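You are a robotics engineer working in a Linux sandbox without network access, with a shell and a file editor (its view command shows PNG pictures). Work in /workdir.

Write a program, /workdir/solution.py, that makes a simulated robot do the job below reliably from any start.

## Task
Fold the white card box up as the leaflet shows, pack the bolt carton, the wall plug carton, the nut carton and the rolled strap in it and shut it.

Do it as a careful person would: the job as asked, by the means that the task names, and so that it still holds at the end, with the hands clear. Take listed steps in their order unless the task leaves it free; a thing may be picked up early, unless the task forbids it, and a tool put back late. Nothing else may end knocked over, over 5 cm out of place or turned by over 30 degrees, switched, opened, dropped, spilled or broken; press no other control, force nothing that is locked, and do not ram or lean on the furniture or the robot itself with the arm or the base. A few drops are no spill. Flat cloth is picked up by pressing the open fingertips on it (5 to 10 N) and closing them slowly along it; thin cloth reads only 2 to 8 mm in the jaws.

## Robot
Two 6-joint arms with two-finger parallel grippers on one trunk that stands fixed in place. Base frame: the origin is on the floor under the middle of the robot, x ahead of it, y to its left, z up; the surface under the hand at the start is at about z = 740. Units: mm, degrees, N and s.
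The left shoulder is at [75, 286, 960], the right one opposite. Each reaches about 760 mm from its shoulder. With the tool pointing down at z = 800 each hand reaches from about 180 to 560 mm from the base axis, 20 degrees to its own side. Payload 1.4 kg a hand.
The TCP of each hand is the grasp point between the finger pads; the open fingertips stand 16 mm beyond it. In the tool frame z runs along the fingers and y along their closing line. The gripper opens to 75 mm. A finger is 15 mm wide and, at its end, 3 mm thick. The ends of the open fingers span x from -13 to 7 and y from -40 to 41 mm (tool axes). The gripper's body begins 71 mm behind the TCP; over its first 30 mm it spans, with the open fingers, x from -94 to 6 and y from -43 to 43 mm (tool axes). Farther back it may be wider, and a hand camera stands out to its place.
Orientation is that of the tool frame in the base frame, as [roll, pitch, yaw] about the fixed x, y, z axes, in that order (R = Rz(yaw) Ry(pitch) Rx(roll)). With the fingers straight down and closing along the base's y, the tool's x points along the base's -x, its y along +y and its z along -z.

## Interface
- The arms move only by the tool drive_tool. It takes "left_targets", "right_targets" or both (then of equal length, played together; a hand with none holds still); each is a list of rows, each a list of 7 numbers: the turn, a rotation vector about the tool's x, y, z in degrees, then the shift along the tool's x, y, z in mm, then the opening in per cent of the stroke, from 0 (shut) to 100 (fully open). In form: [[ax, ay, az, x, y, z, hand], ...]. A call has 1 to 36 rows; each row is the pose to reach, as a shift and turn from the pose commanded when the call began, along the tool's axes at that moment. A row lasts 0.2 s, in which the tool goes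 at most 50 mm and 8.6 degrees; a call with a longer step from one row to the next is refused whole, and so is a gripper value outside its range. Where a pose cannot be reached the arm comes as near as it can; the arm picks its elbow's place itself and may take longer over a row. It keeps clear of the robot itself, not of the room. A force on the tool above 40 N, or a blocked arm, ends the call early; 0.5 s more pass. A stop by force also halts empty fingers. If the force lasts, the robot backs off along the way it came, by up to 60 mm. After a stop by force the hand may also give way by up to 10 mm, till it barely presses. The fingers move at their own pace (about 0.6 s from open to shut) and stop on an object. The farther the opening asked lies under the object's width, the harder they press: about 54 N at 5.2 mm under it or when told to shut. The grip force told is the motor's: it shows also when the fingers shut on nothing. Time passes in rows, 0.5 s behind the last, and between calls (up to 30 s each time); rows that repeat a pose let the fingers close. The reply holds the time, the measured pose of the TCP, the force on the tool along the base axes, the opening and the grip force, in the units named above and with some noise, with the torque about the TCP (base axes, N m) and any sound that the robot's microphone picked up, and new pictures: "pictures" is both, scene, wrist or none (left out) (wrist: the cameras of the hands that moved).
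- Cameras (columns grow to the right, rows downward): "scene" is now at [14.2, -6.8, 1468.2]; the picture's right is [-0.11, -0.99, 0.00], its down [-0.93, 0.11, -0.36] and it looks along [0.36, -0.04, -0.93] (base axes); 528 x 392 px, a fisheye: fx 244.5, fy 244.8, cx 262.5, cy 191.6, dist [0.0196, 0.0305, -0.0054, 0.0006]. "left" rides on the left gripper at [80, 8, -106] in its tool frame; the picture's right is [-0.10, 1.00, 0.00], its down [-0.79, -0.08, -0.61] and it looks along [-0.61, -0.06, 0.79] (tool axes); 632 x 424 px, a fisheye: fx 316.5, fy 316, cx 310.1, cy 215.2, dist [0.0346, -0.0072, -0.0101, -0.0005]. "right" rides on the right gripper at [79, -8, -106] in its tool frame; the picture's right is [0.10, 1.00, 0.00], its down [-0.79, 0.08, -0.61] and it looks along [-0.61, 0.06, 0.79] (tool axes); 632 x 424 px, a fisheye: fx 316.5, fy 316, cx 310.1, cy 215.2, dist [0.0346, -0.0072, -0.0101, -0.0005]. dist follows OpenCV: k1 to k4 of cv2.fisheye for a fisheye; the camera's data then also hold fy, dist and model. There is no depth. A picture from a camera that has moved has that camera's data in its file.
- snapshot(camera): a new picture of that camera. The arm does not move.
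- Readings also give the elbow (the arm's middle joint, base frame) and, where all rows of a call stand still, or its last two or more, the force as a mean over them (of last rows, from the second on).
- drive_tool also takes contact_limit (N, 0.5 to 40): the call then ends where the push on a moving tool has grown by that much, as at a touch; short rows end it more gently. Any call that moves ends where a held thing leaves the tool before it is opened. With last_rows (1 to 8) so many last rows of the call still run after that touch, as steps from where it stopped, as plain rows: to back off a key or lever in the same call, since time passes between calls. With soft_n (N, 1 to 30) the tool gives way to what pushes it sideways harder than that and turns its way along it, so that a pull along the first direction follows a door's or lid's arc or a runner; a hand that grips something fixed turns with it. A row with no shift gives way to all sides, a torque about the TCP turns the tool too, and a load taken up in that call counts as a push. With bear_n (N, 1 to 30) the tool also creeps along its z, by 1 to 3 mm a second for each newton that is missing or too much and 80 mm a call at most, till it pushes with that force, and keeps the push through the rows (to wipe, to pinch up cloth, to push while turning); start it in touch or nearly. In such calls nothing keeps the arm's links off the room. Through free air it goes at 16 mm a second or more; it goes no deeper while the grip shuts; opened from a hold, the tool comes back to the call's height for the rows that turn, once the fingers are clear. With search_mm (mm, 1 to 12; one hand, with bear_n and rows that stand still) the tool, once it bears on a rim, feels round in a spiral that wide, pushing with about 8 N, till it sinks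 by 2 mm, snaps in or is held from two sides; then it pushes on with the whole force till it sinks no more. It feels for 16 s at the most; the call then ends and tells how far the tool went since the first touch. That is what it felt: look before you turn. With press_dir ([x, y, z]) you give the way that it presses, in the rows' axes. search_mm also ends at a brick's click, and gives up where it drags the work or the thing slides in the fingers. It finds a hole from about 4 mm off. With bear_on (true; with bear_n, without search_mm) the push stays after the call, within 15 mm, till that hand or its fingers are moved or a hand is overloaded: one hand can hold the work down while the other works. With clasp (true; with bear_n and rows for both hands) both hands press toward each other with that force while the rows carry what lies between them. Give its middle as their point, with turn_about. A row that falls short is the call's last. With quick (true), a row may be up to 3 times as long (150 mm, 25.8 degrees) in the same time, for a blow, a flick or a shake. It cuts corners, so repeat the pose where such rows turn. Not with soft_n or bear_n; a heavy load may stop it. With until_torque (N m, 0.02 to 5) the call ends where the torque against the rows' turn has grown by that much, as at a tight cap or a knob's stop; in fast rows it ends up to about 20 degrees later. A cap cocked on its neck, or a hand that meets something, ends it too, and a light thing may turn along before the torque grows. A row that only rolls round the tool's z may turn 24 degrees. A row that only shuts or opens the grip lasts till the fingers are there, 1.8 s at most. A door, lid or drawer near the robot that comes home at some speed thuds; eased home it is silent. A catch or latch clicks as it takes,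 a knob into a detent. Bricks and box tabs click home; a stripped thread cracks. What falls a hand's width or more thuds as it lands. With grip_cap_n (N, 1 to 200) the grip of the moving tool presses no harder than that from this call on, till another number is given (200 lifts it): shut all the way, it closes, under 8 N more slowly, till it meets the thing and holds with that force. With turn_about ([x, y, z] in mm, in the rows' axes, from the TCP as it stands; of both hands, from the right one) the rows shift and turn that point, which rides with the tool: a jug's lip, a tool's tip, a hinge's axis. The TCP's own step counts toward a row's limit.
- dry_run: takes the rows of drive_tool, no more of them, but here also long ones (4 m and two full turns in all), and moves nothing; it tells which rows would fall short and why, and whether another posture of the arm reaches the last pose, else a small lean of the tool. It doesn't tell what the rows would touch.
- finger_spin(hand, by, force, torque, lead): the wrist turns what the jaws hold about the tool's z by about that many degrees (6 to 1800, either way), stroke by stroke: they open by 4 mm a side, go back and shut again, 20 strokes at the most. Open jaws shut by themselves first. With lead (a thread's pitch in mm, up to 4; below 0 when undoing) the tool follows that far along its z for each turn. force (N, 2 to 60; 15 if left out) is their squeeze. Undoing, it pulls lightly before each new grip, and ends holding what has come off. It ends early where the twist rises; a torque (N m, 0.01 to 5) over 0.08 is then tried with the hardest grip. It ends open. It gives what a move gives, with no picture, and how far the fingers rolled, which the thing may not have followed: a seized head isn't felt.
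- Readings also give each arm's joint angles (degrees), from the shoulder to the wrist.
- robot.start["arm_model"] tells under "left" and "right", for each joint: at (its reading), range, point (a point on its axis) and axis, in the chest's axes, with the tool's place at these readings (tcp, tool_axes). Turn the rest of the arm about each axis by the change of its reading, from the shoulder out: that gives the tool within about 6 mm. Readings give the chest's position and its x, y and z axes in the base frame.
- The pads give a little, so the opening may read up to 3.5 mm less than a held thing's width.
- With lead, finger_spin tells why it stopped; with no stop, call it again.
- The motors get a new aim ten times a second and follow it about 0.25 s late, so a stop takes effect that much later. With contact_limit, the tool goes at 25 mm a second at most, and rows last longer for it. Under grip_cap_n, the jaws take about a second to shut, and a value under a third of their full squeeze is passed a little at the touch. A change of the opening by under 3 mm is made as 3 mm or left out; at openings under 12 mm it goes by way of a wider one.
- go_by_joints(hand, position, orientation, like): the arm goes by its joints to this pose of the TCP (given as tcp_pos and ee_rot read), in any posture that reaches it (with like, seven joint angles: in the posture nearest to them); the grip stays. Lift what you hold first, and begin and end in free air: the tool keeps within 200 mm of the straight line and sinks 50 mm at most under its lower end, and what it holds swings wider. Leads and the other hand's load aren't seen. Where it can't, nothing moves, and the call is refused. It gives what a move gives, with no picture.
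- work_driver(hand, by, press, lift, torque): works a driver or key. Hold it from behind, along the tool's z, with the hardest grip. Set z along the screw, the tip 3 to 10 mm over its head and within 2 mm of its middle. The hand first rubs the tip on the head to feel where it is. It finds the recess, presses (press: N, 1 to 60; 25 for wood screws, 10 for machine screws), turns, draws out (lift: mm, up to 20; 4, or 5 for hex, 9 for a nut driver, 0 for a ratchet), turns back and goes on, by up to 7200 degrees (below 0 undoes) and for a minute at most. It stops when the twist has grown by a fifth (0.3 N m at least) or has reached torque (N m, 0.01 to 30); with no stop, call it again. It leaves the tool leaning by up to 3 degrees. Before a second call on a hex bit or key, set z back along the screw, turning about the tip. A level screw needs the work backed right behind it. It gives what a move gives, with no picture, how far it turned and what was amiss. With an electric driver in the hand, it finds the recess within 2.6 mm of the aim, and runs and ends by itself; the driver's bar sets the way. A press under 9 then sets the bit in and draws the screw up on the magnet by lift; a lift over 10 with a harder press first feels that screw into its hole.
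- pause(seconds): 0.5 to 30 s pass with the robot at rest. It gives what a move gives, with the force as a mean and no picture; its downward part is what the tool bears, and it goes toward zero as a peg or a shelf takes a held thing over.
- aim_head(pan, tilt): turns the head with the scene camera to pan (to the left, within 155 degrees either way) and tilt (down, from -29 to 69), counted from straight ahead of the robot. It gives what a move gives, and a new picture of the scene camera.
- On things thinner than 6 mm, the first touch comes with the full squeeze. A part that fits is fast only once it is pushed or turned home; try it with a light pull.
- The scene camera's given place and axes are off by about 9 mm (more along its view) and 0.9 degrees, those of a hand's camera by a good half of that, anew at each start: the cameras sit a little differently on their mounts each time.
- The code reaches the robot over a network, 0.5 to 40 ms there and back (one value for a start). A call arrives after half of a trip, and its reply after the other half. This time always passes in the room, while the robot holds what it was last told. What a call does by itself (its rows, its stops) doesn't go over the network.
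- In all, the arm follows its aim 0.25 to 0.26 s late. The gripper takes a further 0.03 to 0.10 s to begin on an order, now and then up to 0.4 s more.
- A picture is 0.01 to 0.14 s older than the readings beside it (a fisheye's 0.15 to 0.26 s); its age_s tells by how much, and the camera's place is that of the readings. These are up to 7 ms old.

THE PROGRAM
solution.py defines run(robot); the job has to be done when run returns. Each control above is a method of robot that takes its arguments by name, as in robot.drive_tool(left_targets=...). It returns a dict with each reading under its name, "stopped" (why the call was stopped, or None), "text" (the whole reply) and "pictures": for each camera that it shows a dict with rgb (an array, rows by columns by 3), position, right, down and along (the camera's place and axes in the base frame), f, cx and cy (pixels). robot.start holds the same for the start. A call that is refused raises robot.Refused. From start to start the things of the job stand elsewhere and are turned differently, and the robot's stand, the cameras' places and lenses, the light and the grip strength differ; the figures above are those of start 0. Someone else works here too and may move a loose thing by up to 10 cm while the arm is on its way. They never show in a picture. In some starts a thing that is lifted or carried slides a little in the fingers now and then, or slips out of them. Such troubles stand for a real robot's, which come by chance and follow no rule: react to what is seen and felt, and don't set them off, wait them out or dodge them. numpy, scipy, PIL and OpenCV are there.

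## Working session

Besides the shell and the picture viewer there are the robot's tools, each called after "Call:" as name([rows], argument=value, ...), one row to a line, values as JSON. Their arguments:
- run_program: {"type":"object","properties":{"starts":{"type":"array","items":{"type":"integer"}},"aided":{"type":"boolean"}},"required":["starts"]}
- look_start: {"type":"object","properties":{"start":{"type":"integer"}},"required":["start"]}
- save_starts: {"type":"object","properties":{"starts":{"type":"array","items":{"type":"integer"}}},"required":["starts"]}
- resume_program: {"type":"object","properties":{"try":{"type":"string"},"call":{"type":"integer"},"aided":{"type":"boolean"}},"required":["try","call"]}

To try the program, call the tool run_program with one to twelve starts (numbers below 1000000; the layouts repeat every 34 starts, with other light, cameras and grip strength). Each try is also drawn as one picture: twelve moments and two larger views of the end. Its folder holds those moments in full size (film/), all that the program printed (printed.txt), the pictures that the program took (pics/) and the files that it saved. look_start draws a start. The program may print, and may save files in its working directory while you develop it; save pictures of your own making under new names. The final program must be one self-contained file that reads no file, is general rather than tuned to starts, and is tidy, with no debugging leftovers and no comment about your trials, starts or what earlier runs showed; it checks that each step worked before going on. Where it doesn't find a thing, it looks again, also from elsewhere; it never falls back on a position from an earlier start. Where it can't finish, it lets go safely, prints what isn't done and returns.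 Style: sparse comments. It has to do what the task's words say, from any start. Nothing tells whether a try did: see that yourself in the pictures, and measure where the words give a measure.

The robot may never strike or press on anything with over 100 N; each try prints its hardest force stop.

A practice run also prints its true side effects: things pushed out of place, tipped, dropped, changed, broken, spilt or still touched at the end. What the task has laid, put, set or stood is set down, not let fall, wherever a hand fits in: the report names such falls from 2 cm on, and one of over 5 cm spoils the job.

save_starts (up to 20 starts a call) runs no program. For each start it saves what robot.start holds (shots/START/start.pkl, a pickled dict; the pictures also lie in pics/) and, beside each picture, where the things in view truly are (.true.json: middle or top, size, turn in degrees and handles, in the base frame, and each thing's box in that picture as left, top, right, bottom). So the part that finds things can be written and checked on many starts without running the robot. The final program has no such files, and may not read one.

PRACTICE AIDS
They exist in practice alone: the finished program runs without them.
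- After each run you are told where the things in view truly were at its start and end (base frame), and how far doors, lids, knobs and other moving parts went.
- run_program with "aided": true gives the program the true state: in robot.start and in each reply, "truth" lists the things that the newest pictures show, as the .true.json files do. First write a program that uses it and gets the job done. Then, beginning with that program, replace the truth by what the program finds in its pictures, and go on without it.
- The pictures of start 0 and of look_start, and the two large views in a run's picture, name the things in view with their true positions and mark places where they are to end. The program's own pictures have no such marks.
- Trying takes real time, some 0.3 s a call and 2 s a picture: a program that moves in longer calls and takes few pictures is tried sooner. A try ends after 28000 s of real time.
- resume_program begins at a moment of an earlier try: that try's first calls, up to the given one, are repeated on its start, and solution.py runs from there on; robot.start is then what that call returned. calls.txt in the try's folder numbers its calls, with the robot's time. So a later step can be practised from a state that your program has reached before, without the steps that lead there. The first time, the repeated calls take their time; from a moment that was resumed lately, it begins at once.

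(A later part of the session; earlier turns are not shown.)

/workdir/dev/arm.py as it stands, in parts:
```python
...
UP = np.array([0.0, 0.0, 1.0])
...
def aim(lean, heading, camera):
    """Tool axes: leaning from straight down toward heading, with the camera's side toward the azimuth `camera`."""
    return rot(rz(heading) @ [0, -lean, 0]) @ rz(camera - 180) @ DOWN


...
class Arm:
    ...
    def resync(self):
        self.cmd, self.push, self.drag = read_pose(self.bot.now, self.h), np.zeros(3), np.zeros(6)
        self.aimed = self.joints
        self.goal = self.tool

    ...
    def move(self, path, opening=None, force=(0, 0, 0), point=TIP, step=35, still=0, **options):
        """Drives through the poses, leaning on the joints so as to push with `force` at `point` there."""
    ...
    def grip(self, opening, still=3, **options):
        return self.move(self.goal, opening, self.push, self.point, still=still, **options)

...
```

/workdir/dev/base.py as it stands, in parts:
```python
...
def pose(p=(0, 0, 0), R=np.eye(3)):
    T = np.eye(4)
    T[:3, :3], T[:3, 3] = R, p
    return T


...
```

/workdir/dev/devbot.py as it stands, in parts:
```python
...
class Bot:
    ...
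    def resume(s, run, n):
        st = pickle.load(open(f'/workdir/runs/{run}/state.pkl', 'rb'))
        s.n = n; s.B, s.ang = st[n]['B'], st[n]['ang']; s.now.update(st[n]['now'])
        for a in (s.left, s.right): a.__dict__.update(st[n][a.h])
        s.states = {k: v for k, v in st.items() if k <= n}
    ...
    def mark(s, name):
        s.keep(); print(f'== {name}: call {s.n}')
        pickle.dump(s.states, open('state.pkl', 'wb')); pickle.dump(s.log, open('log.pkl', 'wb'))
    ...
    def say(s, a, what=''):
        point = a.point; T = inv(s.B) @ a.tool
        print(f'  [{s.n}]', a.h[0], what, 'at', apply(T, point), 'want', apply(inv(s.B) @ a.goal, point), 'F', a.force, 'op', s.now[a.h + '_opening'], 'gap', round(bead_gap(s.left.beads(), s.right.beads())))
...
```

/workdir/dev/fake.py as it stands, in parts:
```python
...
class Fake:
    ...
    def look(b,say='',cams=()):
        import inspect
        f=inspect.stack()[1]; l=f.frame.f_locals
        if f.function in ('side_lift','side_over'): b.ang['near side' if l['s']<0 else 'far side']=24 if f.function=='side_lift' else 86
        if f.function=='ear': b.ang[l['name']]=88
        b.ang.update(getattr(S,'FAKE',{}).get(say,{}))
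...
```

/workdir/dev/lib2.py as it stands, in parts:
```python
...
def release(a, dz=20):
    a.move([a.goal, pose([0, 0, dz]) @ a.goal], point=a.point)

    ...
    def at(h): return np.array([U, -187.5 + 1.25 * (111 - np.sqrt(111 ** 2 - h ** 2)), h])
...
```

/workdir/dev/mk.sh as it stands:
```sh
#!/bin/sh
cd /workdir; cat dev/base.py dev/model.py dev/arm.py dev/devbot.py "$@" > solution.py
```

```bash
cd /workdir && cat dev/sight.py dev/vt.py dev/show.py dev/lg.py && ls runs/036_start0 runs/036_start0/pics | head -80 && ls pics
```

```text
NAMES = list(PANELS)
SLOTS = [np.array([(s * 38, -72), (s * 38, -67), (s * 74, -67), (s * 74, -72)][::s], float) for s in (1, -1)]
CORNER = np.array([-170, -200])


def label_map():
    """Which panel each square millimetre of the flat blank belongs to, -1 for none."""
    labels = np.full((530, 341), -1, np.int32)
    for k, name in enumerate(NAMES):
        cv2.fillPoly(labels, [np.int32((PANELS[name][3] - CORNER) * 16)], k, shift=4)
    return labels


LABELS = label_map()


def label_at(p):
    i = np.clip(np.nan_to_num(p[..., :2] - CORNER).round(), 0, [340, 529]).astype(int)
    return LABELS[i[..., 1], i[..., 0]]


def make_edges(length=16):
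    """Short pieces of the blank's cut edges and creases."""
    rows = []
    for k, name in enumerate(NAMES):
        parent, at, axis, outline = PANELS[name]
        for ring in [outline] + SLOTS * (parent is None):
            for a, b in zip(ring, np.roll(ring, -1, 0)):
                size = np.linalg.norm(b - a)
                if size < 9:
                    continue
                t, n = (b - a) / size, int(np.ceil(size / length))
                out = np.array([t[1], -t[0]])
                for s in (np.arange(n) + 0.5) / n:
                    p = a + t * (1.5 + s * (size - 3))
                    other = label_at(p + 1.6 * out) if ring is outline else -1
                    if other < 0 or NAMES[other] == parent:
                        rows.append([k, other >= 0, *p, CARD / 2, *(t * (size - 3) / n / 2), 0, *out, 0])
    rows = np.array(rows)
    return rows[:, 0].astype(int), rows[:, 1] > 0, rows[:, 2:5], rows[:, 5:8], rows[:, 8:]


EDGE_PANEL, EDGE_CREASE, EDGE_AT, EDGE_HALF, EDGE_OUT = make_edges()


def carried_by(name):
    return [name] + [n for k in NAMES if PANELS[k][0] == name for n in carried_by(k)]


EDGE_ON = {name: np.isin(EDGE_PANEL, [NAMES.index(n) for n in carried_by(name)]) for name in NAMES}


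def first_card(eye, points, poses):
    """Distance from the eye to the first panel along the rays to the points."""
    rays = points - eye
    rays /= np.linalg.norm(rays, axis=1)[:, None]
    nearest = np.full(len(points), np.inf)
    for k, T in enumerate(poses):
        e, d = (eye - T[:3, 3]) @ T[:3, :3], rays @ T[:3, :3]
        t = (CARD / 2 - e[2]) / (d[:, 2] + 1e-9)
        hit = (t > 0) & (t < nearest) & (label_at(e + t[:, None] * d) == k)
        nearest[hit] = t[hit]
    return nearest


class View(Camera):
    """A picture made ready for finding the card's edges in it."""

    def __init__(self, pic):
        super().__init__(pic)
        self.read = self.T
        self.grey = cv2.GaussianBlur(self.rgb[..., 2].astype(np.float32), (0, 0), 0.7) + 12

    def mask(self, balls):
        """Notes where the robot hides the view."""
        hidden = np.zeros(self.grey.shape, np.uint8)
        q = apply(inv(self.T), balls[:, :3])
        far = np.linalg.norm(q, axis=1)
        keep = (far > 1.1 * balls[:, 3]) & (q[:, 2] > 0.15 * far)
        for (u, v), r in zip(self.pixel(q[keep]), np.arcsin(balls[keep, 3] / far[keep]) * self.f[0]):
            cv2.circle(hidden, (int(u), int(v)), int(1.1 * r + 2), 1, -1)
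        rgb = self.rgb.astype(int)
        dark = (rgb.max(2) < 0.42 * np.percentile(rgb.max(2), 92)) & (rgb[..., 0] < 1.3 * rgb[..., 2] + 6)
        dark = cv2.dilate(cv2.morphologyEx(dark.astype(np.uint8), cv2.MORPH_OPEN, np.ones((7, 7))), np.ones((5, 5)))
        near = cv2.dilate(hidden, np.ones((31, 31)))
        v, u = np.indices(hidden.shape)
        rim = np.hypot(u - self.c[0], v - self.c[1]) > RIM * self.f[0]
        self.hidden = (hidden | (dark & near) | rim).astype(np.float32)

    def edges(self, frame, angles, among=None):
        """The pieces of edge that should show: index, place, pixel, half length and normal in pixels, and
        whether the card should be the brighter side."""
        poses = np.array(list(unfold(frame, angles).values()))
        i = np.arange(len(EDGE_AT)) if among is None else np.flatnonzero(among)
        bend = np.array([angles.get(n, 0) for n in NAMES])[EDGE_PANEL[i]]
        i = i[~EDGE_CREASE[i] | (bend > 40)]
        R, eye, crease = poses[EDGE_PANEL[i], :3, :3], self.T[:3, 3], EDGE_CREASE[i]
        p, half, out = (np.einsum('nij,nj->ni', R, x[i]) for x in (EDGE_AT, EDGE_HALF, EDGE_OUT))
        p += poses[EDGE_PANEL[i], :3, 3]
        sight = eye - p
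        far = np.linalg.norm(sight, axis=1)
        across = np.cross(half, sight)
        across *= (np.sign((across * out).sum(1)) / (np.linalg.norm(across, axis=1) + 1e-9))[:, None]
        open_beyond = np.isinf(first_card(eye, p + across * (3 + far / 150)[:, None], poses))
        face = R[:, :, 2] * np.sign((R[:, :, 2] * sight).sum(1))[:, None]
        p = p + CARD / 2 * np.where(crease[:, None], across, face)
        clear = first_card(eye, p, poses) > far - 5
        uv = self.project(p)
        t = self.project(p + half) - uv
        size = np.linalg.norm(t, axis=1)
        normal = t[:, ::-1] * [1, -1] / (size[:, None] + 1e-9)
        normal *= np.sign(((self.project(p + across) - uv) * normal).sum(1))[:, None]
        sure = open_beyond | ((out * sight).sum(1) > 0.25 * far)
        ok = clear & (open_beyond | ~crease) & (size > 0.8) & (self.sample(self.hidden, uv, 1) < 0.5)
        return [x[ok] for x in (i, p, uv, t, normal, sure)]

    @staticmethod
    def sample(image, uv, outside):
        return map_coordinates(image, [uv[..., 1], uv[..., 0]], order=1, cval=outside)

    def contrast(self, uv, t, normal, sure, reach):
        """Offsets along the normals and the step in brightness at each."""
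        s = np.arange(-reach - 1, reach + 1.01, 0.5)
        q = uv[:, None, None] + s[:, None, None] * normal[:, None, None] + np.linspace(-1, 1, 7)[:, None] * t[:, None, None]
        level = self.sample(self.grey, q, 1).mean(2)
        step = (level[:, :-4] - level[:, 4:]) / np.maximum(level[:, :-4], level[:, 4:])
        hidden = self.sample(self.hidden, q[:, :, ::3], 1).max(2) > 0.1
        return s[2:-2], np.where(sure[:, None], step, np.abs(step)) * ~(hidden[:, :-4] | hidden[:, 4:])


RIM = 1.09
FAINT = 0.045


class Belief:
    """Where the box is, how it is folded, and how far off the arms' readings and the cameras' mounts are."""

    def __init__(self):
        spreads = {'box': [1, 1, 1], 'bench': [3], 'head': [5, 5, 7, 0.7, 0.7, 0.7]}
        for h in HANDS:
            spreads.update({h + ' zero': [1, 1, 1, 1.8, 1.8, 2.5], h + ' slack': [1] * 6,
                            h + ' mount': [3, 3, 4, 0.4, 0.4, 0.4]})
        spreads.update({name: [0.3] for name in NAMES[1:]})
        ends = np.cumsum([len(s) for s in spreads.values()])
        self.index = {k: np.arange(e - len(s), e) for (k, s), e in zip(spreads.items(), ends)}
        self.x = np.zeros(ends[-1])
        self.P = np.diag(np.concatenate(list(spreads.values())) ** 2.0)
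        self['bench'] = 740

    def __getitem__(self, key):
        x = self.x[self.index[key]]
        return x if len(x) > 1 else x[0]

    def __setitem__(self, key, value):
        self.x[self.index[key]] = value

    def spread(self, key):
        return np.sqrt(np.diag(self.P)[self.index[key]]).max()

    def reset(self, key, value, spread):
        i = self.index[key]
        self.x[i], self.P[i], self.P[:, i] = value, 0, 0
        self.P[i, i] = np.square(spread)

    def loosen(self, key, spread):
        i = self.index[key]
        self.P[i, i] += np.square(spread)

    @property
    def frame(self):
        x, y, yaw = self['box']
        return pose([x, y, self['bench']], rz(yaw))

    @property
    def angles(self):
        return {name: self[name] for name in NAMES[1:]}

    def aim_view(self, view, arm):
        """Puts the view's camera where it is believed to be. Gives the motions that its unknowns stand for."""
        T, moves, key = view.read, [], 'head'
        if arm:
            key, q = arm.h + ' mount', arm.joints
            true, pts, axes = arm.chain.fk(q + self[arm.h + ' zero'] + self[arm.h + ' slack'])
            T = true @ inv(arm.chain.fk(q)[0]) @ T
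            moves = [(i, p, a) for k in (' zero', ' slack') for i, p, a in zip(self.index[arm.h + k], pts, axes)]
        view.T = T = T @ pose(self[key][:3], rot(self[key][3:]))
        return moves + [(i, p, a) for i, p, a in zip(self.index[key], [None] * 3 + [T[:3, 3]] * 3, [*T[:3, :3].T] * 2)]

    def slopes(self, view, moves, i, p, normal):
        """How far each piece of edge moves in the picture with each unknown."""
        uv = view.project(p)
        g = np.stack([((view.project(p + 0.1 * e) - uv) * normal).sum(1) * 10 for e in np.eye(3)], 1)

        def slope(at, axis):
            return g @ axis if at is None else np.radians((np.cross(axis, p - at) * g).sum(1))
        J = np.zeros((len(p), len(self.x)))
        for k, at, axis in moves:
            J[:, k] = -slope(at, axis)
        J[:, self.index['box']] = np.c_[g[:, :2], slope(self.frame[:3, 3], np.eye(3)[2])]
        J[:, self.index['bench']] = g[:, 2:]
        for name, T in list(unfold(self.frame, self.angles).items())[1:]:
            _, at, axis, _ = PANELS[name]
            J[:, self.index[name][0]] = EDGE_ON[name][i] * slope(apply(T, at), T[:3, :3] @ axis)
        return J

    def fit(self, views, rounds=(40, 25, 14, 8, 5, 3, 2.5), skip=()):
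        """Fits the model's edges to the pictures. Gives the number of edges found and of those looked for."""
        x0, weight, P = self.x.copy(), np.linalg.inv(self.P), self.P
        among = ~np.any([EDGE_ON[n] for n in skip] + [EDGE_CREASE & False], 0)
        for widest in rounds:
            J, miss, noise, looked = [], [], [], 0
            for view, arm in views:
                moves = self.aim_view(view, arm)
                i, p, uv, t, normal, sure = view.edges(self.frame, self.angles, among)
                slopes = self.slopes(view, moves, i, p, normal)
                reach = np.clip(2.5 * np.sqrt(((slopes @ self.P) * slopes).sum(1)), 2.5, widest)
                s, step = view.contrast(uv, t, normal, sure, np.ceil(widest))
                peak = (step >= np.roll(step, 1, 1)) & (step >= np.roll(step, -1, 1)) & (step > FAINT)
                peak[:, [0, -1]] = False
                k = (peak * np.sqrt(np.clip(step, 0, 0.5)) * np.maximum(0, 1 - (s / reach[:, None]) ** 2 * 0.6)
                     * (np.abs(s) <= reach[:, None])).argmax(1)
                n = np.flatnonzero(k > 0)
                a, b, c = (step[n, k[n] + d] for d in (-1, 0, 1))
                J.append(slopes[n])
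                miss.append(s[k[n]] + 0.25 * (a - c) / (a - 2 * b + c - 1e-9))
                noise.append(np.hypot(np.maximum(0.5, reach[n] / 5), 150 / np.linalg.norm(p[n] - view.T[:3, 3], axis=1))
                             * np.clip(0.15 / b, 1, 2))
                looked += sure.sum()
            J, miss, noise = np.vstack(J), np.concatenate(miss), np.concatenate(noise)
            dx = np.zeros(len(x0))
            for soft in (16, 4, 1.5, 1, 1):
                w = 1 / (noise ** 2 + (miss - J @ dx) ** 2 / soft)
                P = np.linalg.inv(weight + (J.T * w) @ J)
                dx = P @ (J.T @ (w * miss) - weight @ (self.x - x0))
            self.x = self.x + dx
        for view, arm in views:
            self.aim_view(view, arm)
        self.P = (P + P.T) / 2
        return int((np.abs(miss - J @ dx) < 1.5 * noise).sum()), int(looked)

    def scan(self, views, name, angles, slack=1.5):
        """How well the pictures show the panel at each of the angles."""
        scores = np.zeros(len(angles))
        for view, _ in views:
            for k, angle in enumerate(angles):
                i, _, uv, t, normal, sure = view.edges(self.frame, {**self.angles, name: angle}, EDGE_ON[name] & ~EDGE_CREASE)
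                step = np.clip(view.contrast(uv, t, normal, sure, slack)[1].max(1), 0, 0.2) / 0.2
                scores[k] += ((step - np.where(sure, 0.35, 0.15)) * np.minimum(np.linalg.norm(t, axis=1) / 6, 1)).sum()
        return scores
"""offline vision tests"""
import sys,pickle,glob,time,numpy as np
src=''.join(open(f'/workdir/dev/{f}.py').read() for f in ('base','model','arm','sight'))
exec(src)
np.set_printoptions(suppress=True,linewidth=190,precision=1)
SHORT = {'left side': 'near side', 'right side': 'far side', 'left front ear': 'near front ear', 'right front ear': 'far front ear', 'left back ear': 'near back ear', 'right back ear': 'far back ear', 'front wall': 'wall', 'wall top': 'top', 'inner wall': 'inner', 'back wall': 'back', 'lid': 'lid', 'lid flap': 'flap', 'left lid wing': 'near wing', 'right lid wing': 'far wing'}
class B0: pass
def setup(start=0):
    b=B0(); b.now=pickle.load(open(f'/workdir/shots/{start}/start.pkl','rb')); b.left,b.right=Arm(b,'left'),Arm(b,'right'); return b
def truth(now):
    ang={SHORT[t['name'][15:]]:t['now'] for t in now.get('truth',[]) if 'now' in t and t['name'][15:] in SHORT}
    box=[t for t in now.get('truth',[]) if t['name']=='white card box']
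    return (box[0]['centre'][:2]+[box[0]['yaw']] if box else None),ang
def make_view(b,bel,cam,pic):
    v=View(pic); arm=None if cam=='scene' else getattr(b,cam)
    bel.aim_view(v,arm); balls=[]
    for a in (b.left,b.right):
        s=arm_beads(a.chain,a.joints+bel[a.h+' zero']+bel[a.h+' slack']*(a is arm),b.now[a.h+'_opening'])
        if a is arm: s=s[np.linalg.norm(s[:,:3]-v.T[:3,3],axis=1)>60]
        else: s[:,3]+=4
        balls.append(s)
    v.mask(np.vstack(balls)); return v,arm
def draw(v,bel,K=1.0,flip=True):
    im=v.rgb[...,::-1].copy(); im[v.hidden>0]=im[v.hidden>0]*[1,0.7,1]
    im=cv2.resize(im,None,fx=K,fy=K,interpolation=cv2.INTER_AREA if K<1 else cv2.INTER_CUBIC)
    i,p,uv,t,n,sure=v.edges(bel.frame,bel.angles); s,st=v.contrast(uv,t,n,sure,1.5)
    for a,d,su,g in zip(uv,t,sure,st.max(1)):
        col=((0,200,0) if su else (255,160,0)) if g>FAINT else ((0,0,255) if su else (0,160,255))
        cv2.line(im,tuple(np.int32(((a-d*.6+.5)*K-.5)*16)),tuple(np.int32(((a+d*.6+.5)*K-.5)*16)),col,1,cv2.LINE_AA,4)
    return np.ascontiguousarray(im[::-1,::-1]) if flip else im
def montage(ims,w=3):
    H,W=max(i.shape[0] for i in ims),max(i.shape[1] for i in ims)
    ims=[np.pad(i,((0,H-i.shape[0]),(0,W-i.shape[1]),(0,0))) for i in ims]; w=min(w,len(ims))
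    while len(ims)%w: ims.append(ims[0]*0)
    cv2.imwrite('/workdir/pics/m.png',np.vstack([np.hstack(ims[i:i+w]) for i in range(0,len(ims),w)]))
"""show.py RUN scale n1 n2 ... : pictures of a try by call number (a-b for ranges)"""
import sys,glob,cv2,pickle,numpy as np
run=sorted(glob.glob(f'/workdir/runs/{sys.argv[1]}*'))[0]
sc=float(sys.argv[2]); L=pickle.load(open(run+'/log.pkl','rb'))
ims=[]
for a in sys.argv[3:]:
  only=a[-1] if a[-1] in 'lrs' else ''
  r=[int(x) for x in a.rstrip('lrs').split('-')]
  for l in L:
    if r[0]<=l['n']<=r[-1]:
      for c,p in l['now']['pictures'].items():
        if only and c[0]!=only: continue
        im=p['rgb'][...,::-1]
        im=im[::-1,::-1] if c!='scene' else cv2.resize(im[30:206,110:374],(632,424),interpolation=cv2.INTER_CUBIC)
        im=cv2.resize(np.ascontiguousarray(im),None,fx=sc,fy=sc,interpolation=cv2.INTER_AREA); cv2.putText(im,f"{l['n']} {c}",(3,14),0,0.5,(0,0,255),1); ims.append(im)
w=max(1,int(1600/ims[0].shape[1])); w=min(w,len(ims))
while len(ims)%w: ims.append(ims[0]*0)
cv2.imwrite('/workdir/pics/m.png',np.vstack([np.hstack(ims[i:i+w]) for i in range(0,len(ims),w)]))
"""lg.py RUN a b : joints, forces by call"""
import sys,glob,pickle,numpy as np
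np.set_printoptions(suppress=True,linewidth=190,precision=1)
run=sorted(glob.glob(f'/workdir/runs/{sys.argv[1]}*'))[0]
for l in pickle.load(open(run+'/log.pkl','rb')):
    if int(sys.argv[2])<=l['n']<=int(sys.argv[3]) and l['name']=='drive_tool':
        for h in ('left','right'):
            if h+'_targets' in l['args']:
                q=np.delete(l['now'][h+'_joint angles'],2)
                print(l['n'],h[0],len(l['args'][h+'_targets']),'t',l['now']['clock'],'q',q,'aim-q',l['aimed'][h]-q,'F',l['now'][h+'_wrist_force'],'M',l['now'][h+'_wrist_torque'],l['now'][h+'_opening'],l['now'][h+'_grasp_force'])
                if len(sys.argv)>4: print(l['now']['text'][:int(sys.argv[4])])
runs/036_start0:
calls.txt
film
film.png
log.pkl
pics
printed.txt
solution.py
state.pkl

runs/036_start0/pics:
024_left.json
024_left.png
029_left.json
029_left.png
031_left.json
031_left.png
037_left.json
037_left.png
039_left.json
039_left.png
047_left.json
047_left.png
049_left.json
049_left.png
054_left.json
054_left.png
056_left.json
056_left.png
062_left.json
062_left.png
064_left.json
064_left.png
071_left.json
071_left.png
083_left.json
083_left.png
095_left.json
095_left.png
107_left.json
107_left.png
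118_left.json
118_left.png
124_right.json
124_right.png
129_right.json
129_right.png
131_right.json
131_right.png
134_right.json
134_right.png
137_right.json
137_right.png
140_right.json
140_right.png
144_right.json
144_right.png
149_right.json
149_right.png
151_right.json
151_right.png
153_right.json
153_right.png
155_right.json
155_right.png
157_right.json
157_right.png
160_right.json
160_right.png
162_right.json
162_right.png
164_right.json
164_right.png
166_right.json
166_right.png
168_right.json
168_right.png
169_left.json
169_left.png
172_right.json
m.png
```

View /workdir/start0/pics/000_scene.png

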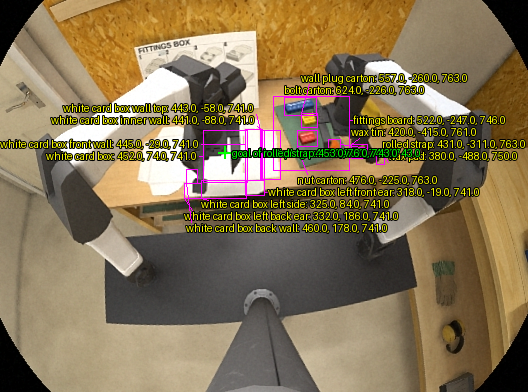

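```bash
cd /workdir && tail -45 runs/036_start0/printed.txt; python3 dev/show.py 036 0.8 124-138; cat runs/037_start0/printed.txt | tail -30
```

```text
== sides: call 52
  [55] r hold at [   9.4 -169.2    8.1] want [  10. -174.    3.] F [-2.3 -8.1 26.4] op 0.0 gap 243
  [56] look held 399 247 742 0 0 
  [65] look rest 399 247 742 0 0 fbe=88
  [74] look rest 400 248 742 0 0 ffe=88
  [83] look rest 400 248 742 -1 0 nbe=88
  [92] look rest 401 248 742 -1 0 nfe=88
== ears: call 92
  [96] l hold at [-20.6  20.5   2.3] want [-15.  22.   3.] F [ 3.4  4.  24.6] op 0.0 gap 179
  [97] look held 400 248 741 -1 0 
== held: call 97
  [101] look up 400 248 741 -1 0 inner=10 top=11 wall=40
  [103] look lifted 400 248 741 -1 0 inner=0 top=0 wall=15
== lifted: call 103
  [106] look under 400 248 741 -1 0 inner=5 top=6 wall=40
  [107] r pinched at [ -20.8 -145.    63.3] want [ -20. -141.   68.] F [-1.3 -1.8  1.3] op 2.0 gap 164
  [108] look  400 248 741 -1 0 inner=8 top=8 wall=37
  [110] r bent at [ -20.2 -129.4   40.9] want [ -20.  -129.8   38.8] F [-1.3 -3.1  3.6] op 2.0 gap 76
  [111] look bent 400 248 741 -1 0 inner=83 top=13 wall=5
  [115] look creased 400 248 741 -1 0 inner=46 top=3 wall=14
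== creased: call 115
11 tip [-83.8  42.1] [-83.   42.8] F [-5.8  0.4] op 0.0 0 41.2
  [119] look  400 248 741 -1 0 wall=85
17 tip [-67.6  73.9] [-68.4  73. ] F [-4.3  1.1] op 33.6 33 0.1
  [121] look  400 248 741 -1 0 inner=49
21 tip [-48.2  76.6] [-49.8  76.8] F [0.1 0.5] op 48.2 48 0.1
  [123] look  400 248 741 -1 0 top=6 inner=60 wall=88 nfe=89
25 tip [-41.7  61.5] [-45.5  62.7] F [-2.8  4.5] op 42.4 43 0.1
  [125] look  400 248 741 -1 0 top=12 inner=82 wall=91 nfe=95 ffe=93
29 tip [-41.2  48.6] [-44.8  47.3] F [-2.7  6.6] op 38.2 38 2.7
  [127] look  400 248 741 -1 0 inner=105
   STOP right stopped in row 5 (right hand): the held thing left the tool; the commanded pose is now the measured one []
33 tip [-48.3  39.2] [-49.6  39.2] F [2.9 4.3] op 32.0 29 0.8
  [129] look  400 248 741 -1 0 inner=117 top=15 nfe=90 ffe=90 fs=84
37 tip [-60.5  35. ] [-58.2  24.2] F [-3.2 18.7] op 20.0 19 12.5
  [131] look  400 248 741 -1 0 top=27 inner=123 ns=86 fs=86
41 tip [-68.6  32.2] [-66.3  19.7] F [-4.8 16.3] op 11.8 11 15.5
  [133] look  400 248 741 -1 0 top=46
42 tip [-70.6  30.8] [-68.5  18.8] F [-7.2 14.3] op 9.6 8 14.1
  [135] look  400 248 741 -1 0 top=53
== curled: call 135
8.2
  [138] look  400 248 741 -1 0 top=56 fs=88
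  [142] look  385 249 741 -9 0 inner=78 top=28 nfe=88 wall=59 fbe=79 fs=83 ffe=88
== rolled: call 142
  [136] r 11.0 at [ -7.8 -73.2  34.2] want [-10.8 -75.4  30.7] F [-0.2 -0.1 15.5] op 9.0 gap 61
  [137] look  400 248 741 -1 0 top=58
  [138] r 10.6 at [ -8.  -72.6  24.5] want [-10.8 -75.4  30.7] F [ 1.2  1.7 13.8] op 9.0 gap 57
  [139] look  400 247 741 -1 0 inner=120 top=60
  [140] r 31.9 at [ -8.1 -71.8  24.4] want [-10.8 -74.4  30.7] F [ 0.6  3.4 16.3] op 8.4 gap 57
  [141] look  400 247 741 -1 0 
  [142] r 32.1 at [ -7.5 -72.4  24.2] want [-10.8 -74.4  30.7] F [ 0.7  2.6 25.8] op 8.4 gap 58
  [143] look  400 247 741 -1 0 
  [144] r 54.6 at [-11.6 -76.4  23.5] want [-10.8 -74.4  30.7] F [-1.  -1.2 -0.1] op 8.2 gap 57
  [145] look  397 244 743 0 1 
== A: call 145
   TIGHT left -1.3713066077031755 45 [11.5 26.  10. ]
  [148] l  at [ 54.9 -77.3  74.7] want [ 58. -72.  58.] F [-2.4 -0.3  0.7] op 0.0 gap 32
  [149] look  396 243 743 0 1 
  [150] l  at [ 55.8 -73.2  71.2] want [ 58. -72.  58.] F [ 1.3 -0.3  0.2] op 0.0 gap 33
  [151] look  396 243 744 0 1 
  [152] l  at [ 52.1 -69.6  63.9] want [ 58. -72.  58.] F [-1.3 -0.4  2.4] op 0.0 gap 29
  [153] look  396 244 744 0 1 
  [154] l  at [ 51.5 -71.7  64.1] want [ 58. -72.  58.] F [ 2.1 -0.6 10.9] op 0.0 gap 29
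  [155] look  396 244 743 0 1 
== E: call 155
  [157] look  396 244 744 0 1 
  [160] look  394 239 741 0 0 top=52
== end: call 160
```

View /workdir/pics/m.png

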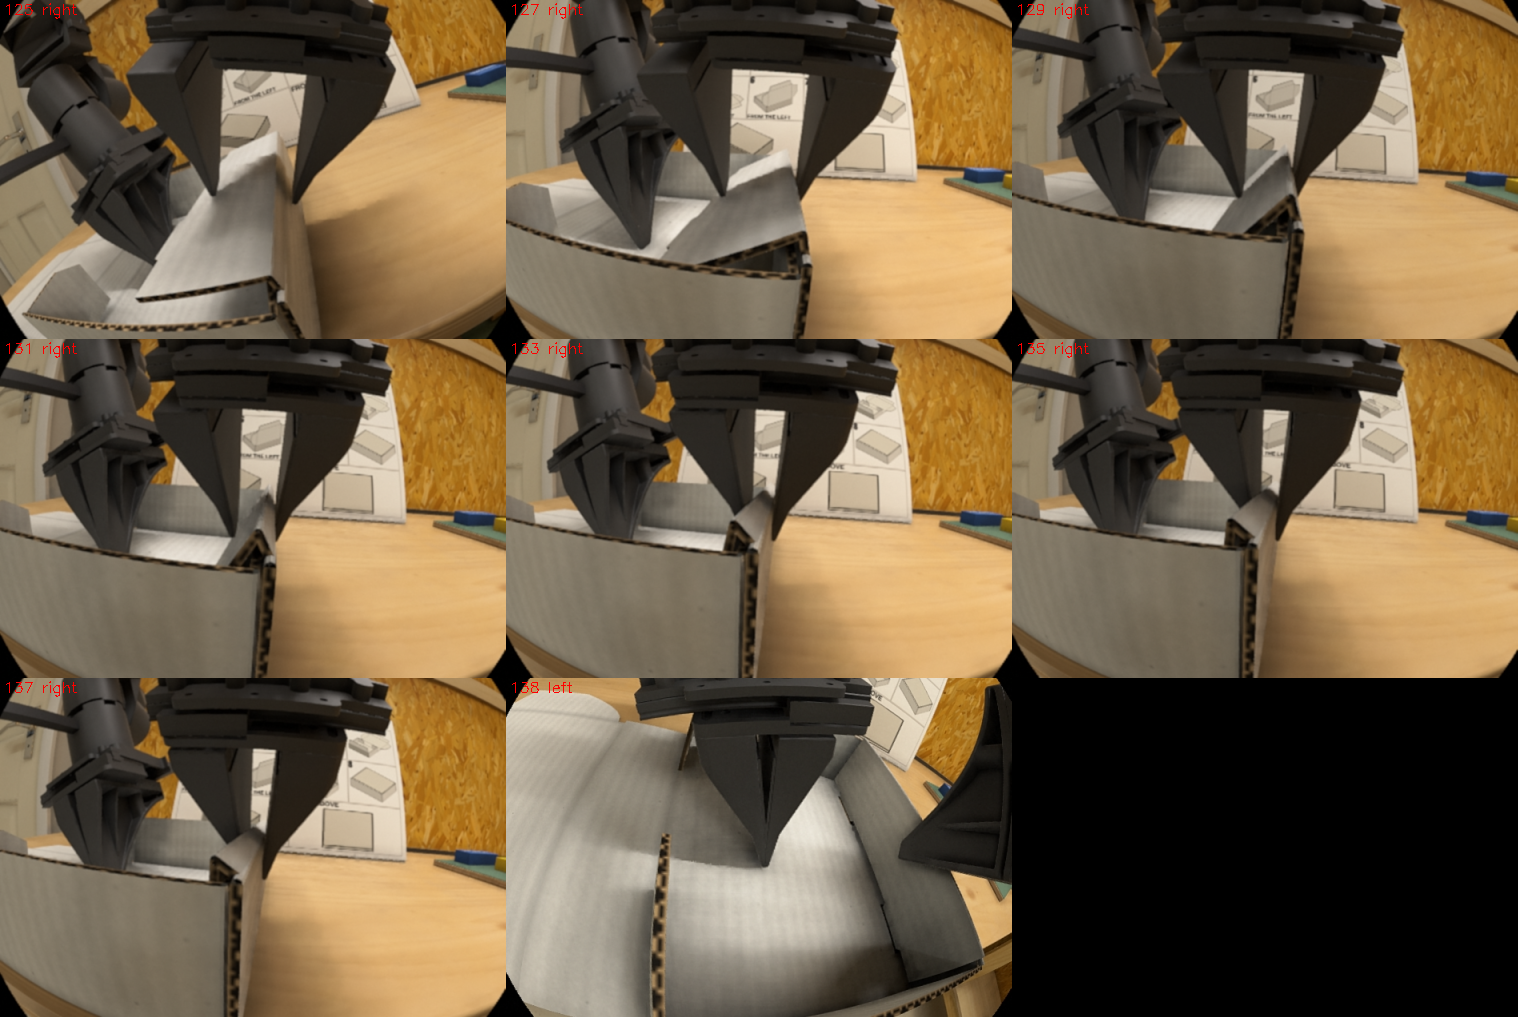

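```bash
cd /workdir && python3 - <<'E'
import pickle
L=pickle.load(open('runs/037_start0/log.pkl','rb'))
for l in L:
    if l['n']>=143:
        t={x['name'][15:]:x.get('now') for x in l['now'].get('truth',[]) if 'now' in x}
        print(l['n'],l['name'],l['now']['right_opening'],l['now']['right_grasp_force'],{k:t.get(k) for k in('front wall','wall top','inner wall')} if l['name']=='snapshot' else '')
for x in L[-1]['now']['truth']:
    if x['name'][15:] in('inner wall','wall top','lid','lid flap') or x['name']=='white card box': print(x)
E
cat dev/exp17.py; python3 dev/show.py 037 0.8 157-160
```

```text
143 snapshot 8.4 32.1 {'front wall': 90.5, 'wall top': 60.1, 'inner wall': 119.4}
144 drive_tool 8.2 54.6 
145 snapshot 8.2 54.6 {'front wall': 90.5, 'wall top': 60.2, 'inner wall': 119.3}
146 drive_tool 8.2 54.2 
147 drive_tool 8.2 54.5 
148 drive_tool 8.2 53.9 
149 snapshot 8.2 53.9 {'front wall': 90.5, 'wall top': 60.3, 'inner wall': 119.3}
150 drive_tool 8.2 54.1 
151 snapshot 8.2 54.1 {'front wall': 90.5, 'wall top': 60.2, 'inner wall': 119.3}
152 drive_tool 8.2 53.7 
153 snapshot 8.2 53.7 {'front wall': 90.5, 'wall top': 60.3, 'inner wall': 119.3}
154 drive_tool 8.2 54.5 
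155 snapshot 8.2 54.5 {'front wall': 90.5, 'wall top': 60.3, 'inner wall': 119.3}
156 drive_tool 8.2 54.1 
157 snapshot 8.2 54.1 {'front wall': 90.5, 'wall top': 60.2, 'inner wall': 119.3}
158 drive_tool 14.4 1.7 
159 snapshot 14.4 1.7 {'front wall': 90.3, 'wall top': 52.3, 'inner wall': 119.7}
160 snapshot 14.4 1.7 {'front wall': 90.3, 'wall top': 52.3, 'inner wall': 119.7}
{'name': 'white card box', 'centre': [394.0, 239.0, 741.0], 'size': [203.0, 153.0, 3.0], 'yaw': 0.0, 'tilt': 0, 'foot_top_z': [740.0, 743.0]}
{'name': 'white card box inner wall', 'centre': [394.0, 171.0, 773.0], 'handles': [[394.0, 174.0, 755.0]], 'moves': 'turns', 'axis': [-1.0, 0.0, 0.0], 'pivot': [394.0, 168.0, 799.0], 'now': 119.7, 'shut_open': [90.0, 0.0]}
{'name': 'white card box wall top', 'centre': [394.0, 165.0, 797.0], 'moves': 'turns', 'axis': [-1.0, 0.0, 0.0], 'pivot': [394.0, 162.0, 794.0], 'now': 52.3, 'shut_open': [90.0, 0.0]}
def test(b, a, lean, push, down, slow, V=10, out=6):
    R = aim(lean, 180, 90); P = lowtip(R, 75); Rb = b.B[:3, :3]; inward = np.array([-1., 0, 0])
    p0 = np.array([154.5 + out, V, -down])
    a.move([pose(3 * UP) @ a.goal, b.at([*p0[:2], 13], R, P)], 75, point=P, still=1)
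    a.move(b.at(p0, R, P), step=9, point=P, still=1); d = apply(inv(b.B) @ a.tool, P)
    p1 = p0 + out * inward
    zs = np.r_[-down, -down, np.arange(-down, 0.1, slow)]
    a.move([b.at([*p1[:2], z], R, P) for z in zs], force=[min(1, 0.5 + 0.5 * i) * push * Rb @ inward for i in range(len(zs))], step=10, point=P)
    e = apply(inv(b.B) @ a.tool, P); F = a.force
    a.move(b.at([*p1[:2], 8], R, P), force=push * Rb @ inward, step=2, point=P, still=2)
    e2 = apply(inv(b.B) @ a.tool, P)
    th = {t['name'][15:]: t.get('now') for t in b.call('snapshot', camera='left').get('truth', [])}
    print(f'{b.n} lean {lean} push {push} down {down} slow {slow}:', d[::2], e[::2], F[::2], 'up', e2[::2], th.get('right side'))
    a.move(b.at([165, V, 13], R, P), point=P)

def run(robot):
    b = Bot(robot); L, Rt = b.left, b.right
    b.resume('034_start0', 36)
    travel(b, L, b.at([160, 10, 20], aim(8, 180, 90), lowtip(aim(8, 180, 90), 75)), 75)
    for lean in (1, 5, 10):
        for push, down, slow in ((6, 4, 0.6), (9, 4, 0.6), (12, 4, 0.6), (9, 4, 1.3), (9, 3, 0.6), (12, 5, 1.2)):
            test(b, L, lean, push, down, slow)
        b.look('', ('left',))
    b.mark('end')
```

View /workdir/pics/m.png

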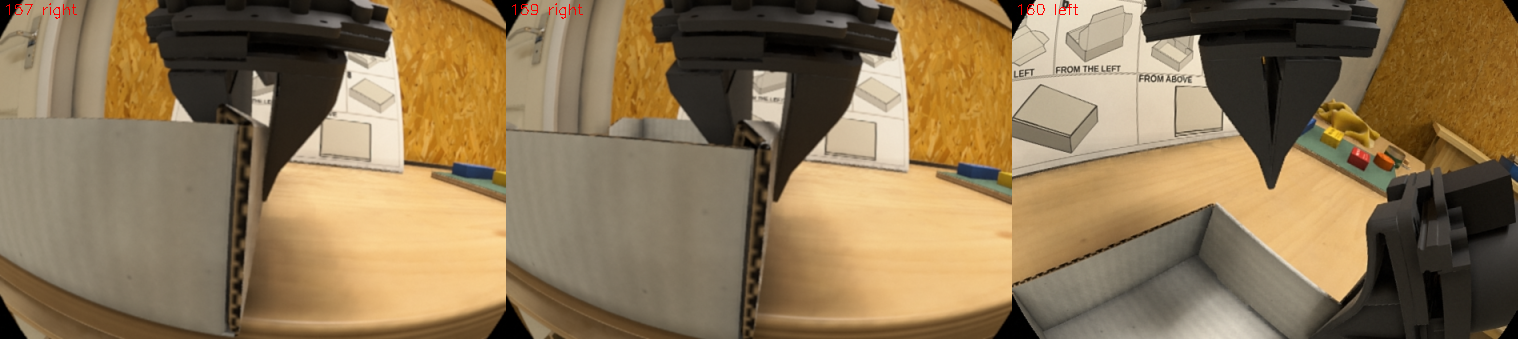

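```bash
cd /workdir && cat > dev/exp18.py <<'E'
def run(robot):
    b = Bot(robot); L, Rt = b.left, b.right
    b.resume('036_start0', 135); L.resync()
    Rt.move(Rt.goal, 11.5, still=3); b.say(Rt); b.look('', ('right', ))
    R = aim(25, -90, 135)
    L.move([pose(20 * UP) @ L.goal, b.at([20, 20, 60], R), b.at([58, -20, 85], R), b.at([58, -72, 75], R)], still=1)
    for f in (5, 15, 25, 32):
        L.move([b.at([58, -72, 58], R)] * 2, force=-UP * f, step=8, still=3); b.say(L); b.look('', ('right',))
    b.mark('E')
    Rt.move(Rt.goal, 15, still=3); b.say(L); b.look('', ('right', ))
    release(L); b.look('', ('right',))
    Rt.grip(25); b.look('', ('right', 'left'))
    b.mark('end')
E
dev/mk.sh dev/lib2.py dev/exp18.py && python3 dev/fake.py 1
```

```text
  [136] r  at [-11.  -71.3  20.6] want [-11.3 -72.7  18.7] F [-8.5 -7.2 14.3] op 9.6 gap 60
  [138] l  at [ 53.7 -60.   24.1] want [ 58. -72.  58.] F [1.9 2.1 6.6] op 0.0 gap 21
  [139] l  at [ 52.7 -52.7  16.3] want [ 58. -72.  58.] F [1.9 2.1 6.6] op 0.0 gap 21
  [140] l  at [ 51.2 -45.1   8.7] want [ 58. -72.  58.] F [1.9 2.1 6.6] op 0.0 gap 22
  [141] l  at [ 49.9 -39.5   3.5] want [ 58. -72.  58.] F [1.9 2.1 6.6] op 0.0 gap 23
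== E: call 141
  [142] l  at [ 49.9 -39.5   3.5] want [ 58. -72.  58.] F [1.9 2.1 6.6] op 0.0 gap 23
== end: call 144
```

Call:
resume_program(try="036_start0", call=135, aided=true)

```text
start 0: the program ran to its end; ended at 283 s after 19 calls; force stops 1, the hardest at 49 N; side effects: fittings box front is still touched; fittings box inner is still touched; picture: runs/038_start0/film.png
truly, at the start (base frame, mm): white card box middle [452.0, 74.0, 741.0], turned -4.0 degrees; bolt carton middle [624.0, -226.0, 763.0], turned -79.0 degrees; white card box inside top [453.0, 76.0, 743.0], turned -4.0 degrees; wall plug carton middle [557.0, -260.0, 763.0], turned -79.0 degrees; nut carton middle [476.0, -225.0, 763.0], turned -79.0 degrees; rolled strap middle [431.0, -311.0, 763.0], turned -79.0 degrees; white card box left side middle [325.0, 84.0, 741.0], turned to 0.0 degrees (shut 90.0, open 0.0); white card box left front ear middle [318.0, -19.0, 741.0], turned to -0.0 degrees (shut 90.0, open 0.0); white card box left back ear middle [332.0, 186.0, 741.0], turned to 0.0 degrees (shut 90.0, open 0.0); wax tin middle [420.0, -415.0, 761.0], turned -90.0 degrees; white card box inner wall middle [441.0, -88.0, 741.0], turned to -0.0 degrees (shut 90.0, open 0.0); fittings board middle [522.0, -247.0, 746.0], turned -79.0 degrees; white card box wall top middle [443.0, -58.0, 741.0], turned to -0.0 degrees (shut 90.0, open 0.0); white card box front wall middle [445.0, -29.0, 741.0], turned to -0.0 degrees (shut 90.0, open 0.0); wax pad middle [380.0, -488.0, 750.0], turned -90.0 degrees; white card box back wall middle [460.0, 178.0, 741.0], turned to -0.0 degrees (shut 90.0, open 0.0)
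truly, at the end (base frame, mm): white card box middle [401.0, 244.0, 742.0], turned -1.0 degrees; bolt carton middle [624.0, -226.0, 763.0], turned -79.0 degrees; white card box inside top [401.0, 245.0, 743.0], turned -1.0 degrees; wall plug carton middle [557.0, -260.0, 763.0], turned -79.0 degrees; nut carton middle [476.0, -225.0, 763.0], turned -79.0 degrees; rolled strap middle [431.0, -311.0, 763.0], turned -79.0 degrees; white card box inner wall middle [400.0, 182.0, 775.0], turned to 100.7 degrees (shut 90.0, open 0.0); white card box front wall middle [400.0, 166.0, 768.0], turned to 88.4 degrees (shut 90.0, open 0.0); white card box wall top middle [400.0, 169.0, 797.0], turned to 55.7 degrees (shut 90.0, open 0.0); white card box left front ear middle [327.0, 171.0, 769.0], turned to 89.5 degrees (shut 90.0, open 0.0); white card box right front ear middle [473.0, 169.0, 769.0], turned to 89.5 degrees (shut 90.0, open 0.0); white card box right side middle [503.0, 242.0, 768.0], turned to 87.9 degrees (shut 90.0, open 0.0); white card box left side middle [298.0, 245.0, 768.0], turned to 87.9 degrees (shut 90.0, open 0.0); white card box right back ear middle [475.0, 317.0, 769.0], turned to 88.0 degrees (shut 90.0, open 0.0); white card box left back ear middle [329.0, 319.0, 769.0], turned to 87.9 degrees (shut 90.0, open 0.0); white card box back wall middle [402.0, 347.0, 741.0], turned to 0.0 degrees (shut 90.0, open 0.0)
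truly, parts that move: white card box left side turns from 90 (shut) to 0 (open) degrees: 0 at the start, 0 to 88.3 on the way, 87.9 at the end; white card box left front ear turns from 90 (shut) to 0 (open) degrees: -0 at the start, -0 to 90 on the way, 89.5 at the end; white card box left back ear turns from 90 (shut) to 0 (open) degrees: 0 at the start, 0 to 88 on the way, 87.9 at the end; white card box inner wall turns from 90 (shut) to 0 (open) degrees: -0 at the start, -0 to 122 on the way, 100.7 at the end; white card box wall top turns from 90 (shut) to 0 (open) degrees: -0 at the start, -0 to 70.2 on the way, 55.7 at the end; white card box front wall turns from 90 (shut) to 0 (open) degrees: -0 at the start, -0 to 90.5 on the way, 88.4 at the end; white card box back wall turns from 90 (shut) to 0 (open) degrees: -0 at the start, -1.5 to 0.1 on the way, 0 at the end; white card box right back ear turns from 90 (shut) to 0 (open) degrees: 88.1 at the start, 88 to 88.1 on the way, 88 at the end
  [136] r  at [ -9.7 -73.2  22.7] want [-11.3 -72.7  18.7] F [-3.1 -4.7  3.2] op 12.4 gap 61
  [137] look  400 248 741 -1 0 top=50
  [139] l  at [ 52.3 -73.2  57.8] want [ 58. -72.  58.] F [ 0.2  1.7 17.4] op 0.0 gap 25
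  [140] look  400 248 742 -1 1 top=53
   STOP left stopped in row 5 (right hand): the held thing left the tool; the comma
  [142] l  at [ 50.  -73.9  56. ] want [ 58. -72.  58.] F [ 0.2  2.5 28.2] op 0.0 gap 24
  [143] look  400 248 743 -1 1 inner=107 top=70 back=-2
  [144] l  at [ 48.5 -74.1  53.8] want [ 58. -72.  58.] F [ 0.   2.4 37.9] op 0.0 gap 23
  [145] look  400 248 743 -1 1 
   STOP left stopped in row 3 (left hand): the force on the tool passed its limit a
  [146] l  at [ 51.  -73.5  54.6] want [ 51.  -73.5  54.6] F [ 0.6  3.5 15.1] op 0.2 gap 24
  [147] look  400 247 743 -1 1 
== E: call 147
  [148] l  at [ 50.9 -73.6  54.4] want [ 51.  -72.5  54.6] F [ 0.2  2.7 15.3] op 0.0 gap 26
  [149] look  400 247 743 -1 1 inner=102
  [151] look  401 247 742 -1 0 inner=106 top=66
  [154] look  401 244 742 -1 0 inner=101 wall=88 top=56
== end: call 154
```

```bash
cd /workdir && cat > dev/exp18.py <<'E'
def run(robot):
    b = Bot(robot); L, Rt = b.left, b.right
    b.resume('036_start0', 135); L.resync()
    R = aim(25, -90, 135)
    L.move([pose(20 * UP) @ L.goal, b.at([20, 20, 60], R), b.at([58, -20, 85], R), b.at([58, -72, 75], R)], still=1)
    for f in (3, 10, 17):
        L.move([b.at([58, -72, 58], R)] * 2, force=-UP * f, step=8, still=3); b.say(L); b.say(Rt); b.look('', ('right',))
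    b.mark('E')
    Rt.move(Rt.goal, 15, still=3); b.say(L); b.look('', ('right', ))
    release(L); b.look('', ('right',))
    Rt.grip(25); b.look('', ('right', 'left'))
    b.mark('end')
E
dev/mk.sh dev/lib2.py dev/exp18.py && python3 dev/fake.py
```

```text
== E: call 139
== end: call 142
```

Call:
resume_program(try="036_start0", call=135, aided=true)

```text
start 0: the program ran to its end; ended at 279 s after 14 calls; force stops 0; side effects: fittings box front is still touched; fittings box inner is still touched; picture: runs/039_start0/film.png
truly, at the start (base frame, mm): white card box middle [452.0, 74.0, 741.0], turned -4.0 degrees; bolt carton middle [624.0, -226.0, 763.0], turned -79.0 degrees; white card box inside top [453.0, 76.0, 743.0], turned -4.0 degrees; wall plug carton middle [557.0, -260.0, 763.0], turned -79.0 degrees; nut carton middle [476.0, -225.0, 763.0], turned -79.0 degrees; rolled strap middle [431.0, -311.0, 763.0], turned -79.0 degrees; white card box left side middle [325.0, 84.0, 741.0], turned to 0.0 degrees (shut 90.0, open 0.0); white card box left front ear middle [318.0, -19.0, 741.0], turned to -0.0 degrees (shut 90.0, open 0.0); white card box left back ear middle [332.0, 186.0, 741.0], turned to 0.0 degrees (shut 90.0, open 0.0); wax tin middle [420.0, -415.0, 761.0], turned -90.0 degrees; white card box inner wall middle [441.0, -88.0, 741.0], turned to -0.0 degrees (shut 90.0, open 0.0); fittings board middle [522.0, -247.0, 746.0], turned -79.0 degrees; white card box wall top middle [443.0, -58.0, 741.0], turned to -0.0 degrees (shut 90.0, open 0.0); white card box front wall middle [445.0, -29.0, 741.0], turned to -0.0 degrees (shut 90.0, open 0.0); wax pad middle [380.0, -488.0, 750.0], turned -90.0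 degrees; white card box back wall middle [460.0, 178.0, 741.0], turned to -0.0 degrees (shut 90.0, open 0.0)
truly, at the end (base frame, mm): white card box middle [404.0, 248.0, 741.0], turned 0.0 degrees; bolt carton middle [624.0, -226.0, 763.0], turned -79.0 degrees; white card box inside top [404.0, 249.0, 743.0], turned 0.0 degrees; wall plug carton middle [557.0, -260.0, 763.0], turned -79.0 degrees; nut carton middle [476.0, -225.0, 763.0], turned -79.0 degrees; rolled strap middle [431.0, -311.0, 763.0], turned -79.0 degrees; white card box inner wall middle [404.0, 186.0, 776.0], turned to 110.9 degrees (shut 90.0, open 0.0); white card box front wall middle [404.0, 171.0, 768.0], turned to 88.9 degrees (shut 90.0, open 0.0); white card box wall top middle [404.0, 173.0, 797.0], turned to 44.6 degrees (shut 90.0, open 0.0); white card box left front ear middle [331.0, 174.0, 769.0], turned to 89.5 degrees (shut 90.0, open 0.0); white card box right side middle [507.0, 248.0, 768.0], turned to 87.5 degrees (shut 90.0, open 0.0); white card box left side middle [301.0, 248.0, 768.0], turned to 87.5 degrees (shut 90.0, open 0.0); white card box left back ear middle [331.0, 322.0, 769.0], turned to 87.9 degrees (shut 90.0, open 0.0); white card box right back ear middle [477.0, 322.0, 769.0], turned to 88.0 degrees (shut 90.0, open 0.0); white card box back wall middle [404.0, 351.0, 741.0], turned to 0.0 degrees (shut 90.0, open 0.0); fittings box leaflet middle [728.0, 136.0, 883.0], turned -92.0 degrees
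truly, parts that move: white card box left side turns from 90 (shut) to 0 (open) degrees: 0 at the start, 0 to 87.8 on the way, 87.5 at the end; white card box left front ear turns from 90 (shut) to 0 (open) degrees: -0 at the start, -0 to 90 on the way, 89.5 at the end; white card box left back ear turns from 90 (shut) to 0 (open) degrees: 0 at the start, 0 to 88 on the way, 87.9 at the end; white card box inner wall turns from 90 (shut) to 0 (open) degrees: -0 at the start, -0 to 122 on the way, 110.9 at the end; white card box wall top turns from 90 (shut) to 0 (open) degrees: -0 at the start, -0 to 56.4 on the way, 44.6 at the end; white card box front wall turns from 90 (shut) to 0 (open) degrees: -0 at the start, -0 to 90.5 on the way, 88.9 at the end; white card box back wall turns from 90 (shut) to 0 (open) degrees: -0 at the start, -0.1 to 0.1 on the way, 0 at the end; white card box right back ear turns from 90 (shut) to 0 (open) degrees: 88.1 at the start, 88 to 88.1 on the way, 88 at the end
  [137] l  at [ 53.  -74.8  54.3] want [ 58. -72.  58.] F [ 0.8 -1.   9.8] op 0.0 gap 26
  [137] r  at [ -7.3 -72.3  30.4] want [-11.3 -72.7  18.7] F [-3.8 -3.9 11.2] op 9.2 gap 26
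  [138] look  405 251 742 -1 0 top=56
  [139] l  at [ 48.8 -79.   55.3] want [ 58. -72.  58.] F [-3.  -2.3 10.9] op 0.0 gap 29
  [139] r  at [-12.3 -75.3  30.4] want [-16.2 -75.8  18.7] F [-3.5 -2.7 11.6] op 9.2 gap 29
  [140] look  405 251 741 -1 0 
  [141] l  at [ 48.8 -79.6  56. ] want [ 58. -72.  58.] F [ 0.  -3.3 19.9] op 0.0 gap 29
  [141] r  at [-12.2 -75.3  30.3] want [-16.2 -75.8  18.7] F [-3.5 -2.8 11.4] op 9.2 gap 29
  [142] look  405 251 742 -1 0 
== E: call 142
  [143] l  at [ 48.6 -79.8  56.1] want [ 58. -72.  58.] F [-0.6 -2.5 20.6] op 0.0 gap 28
  [144] look  405 251 742 -1 0 top=50
  [146] look  404 252 741 0 0 
  [149] look  404 248 741 0 0 inner=111 wall=89 top=45
== end: call 149
```

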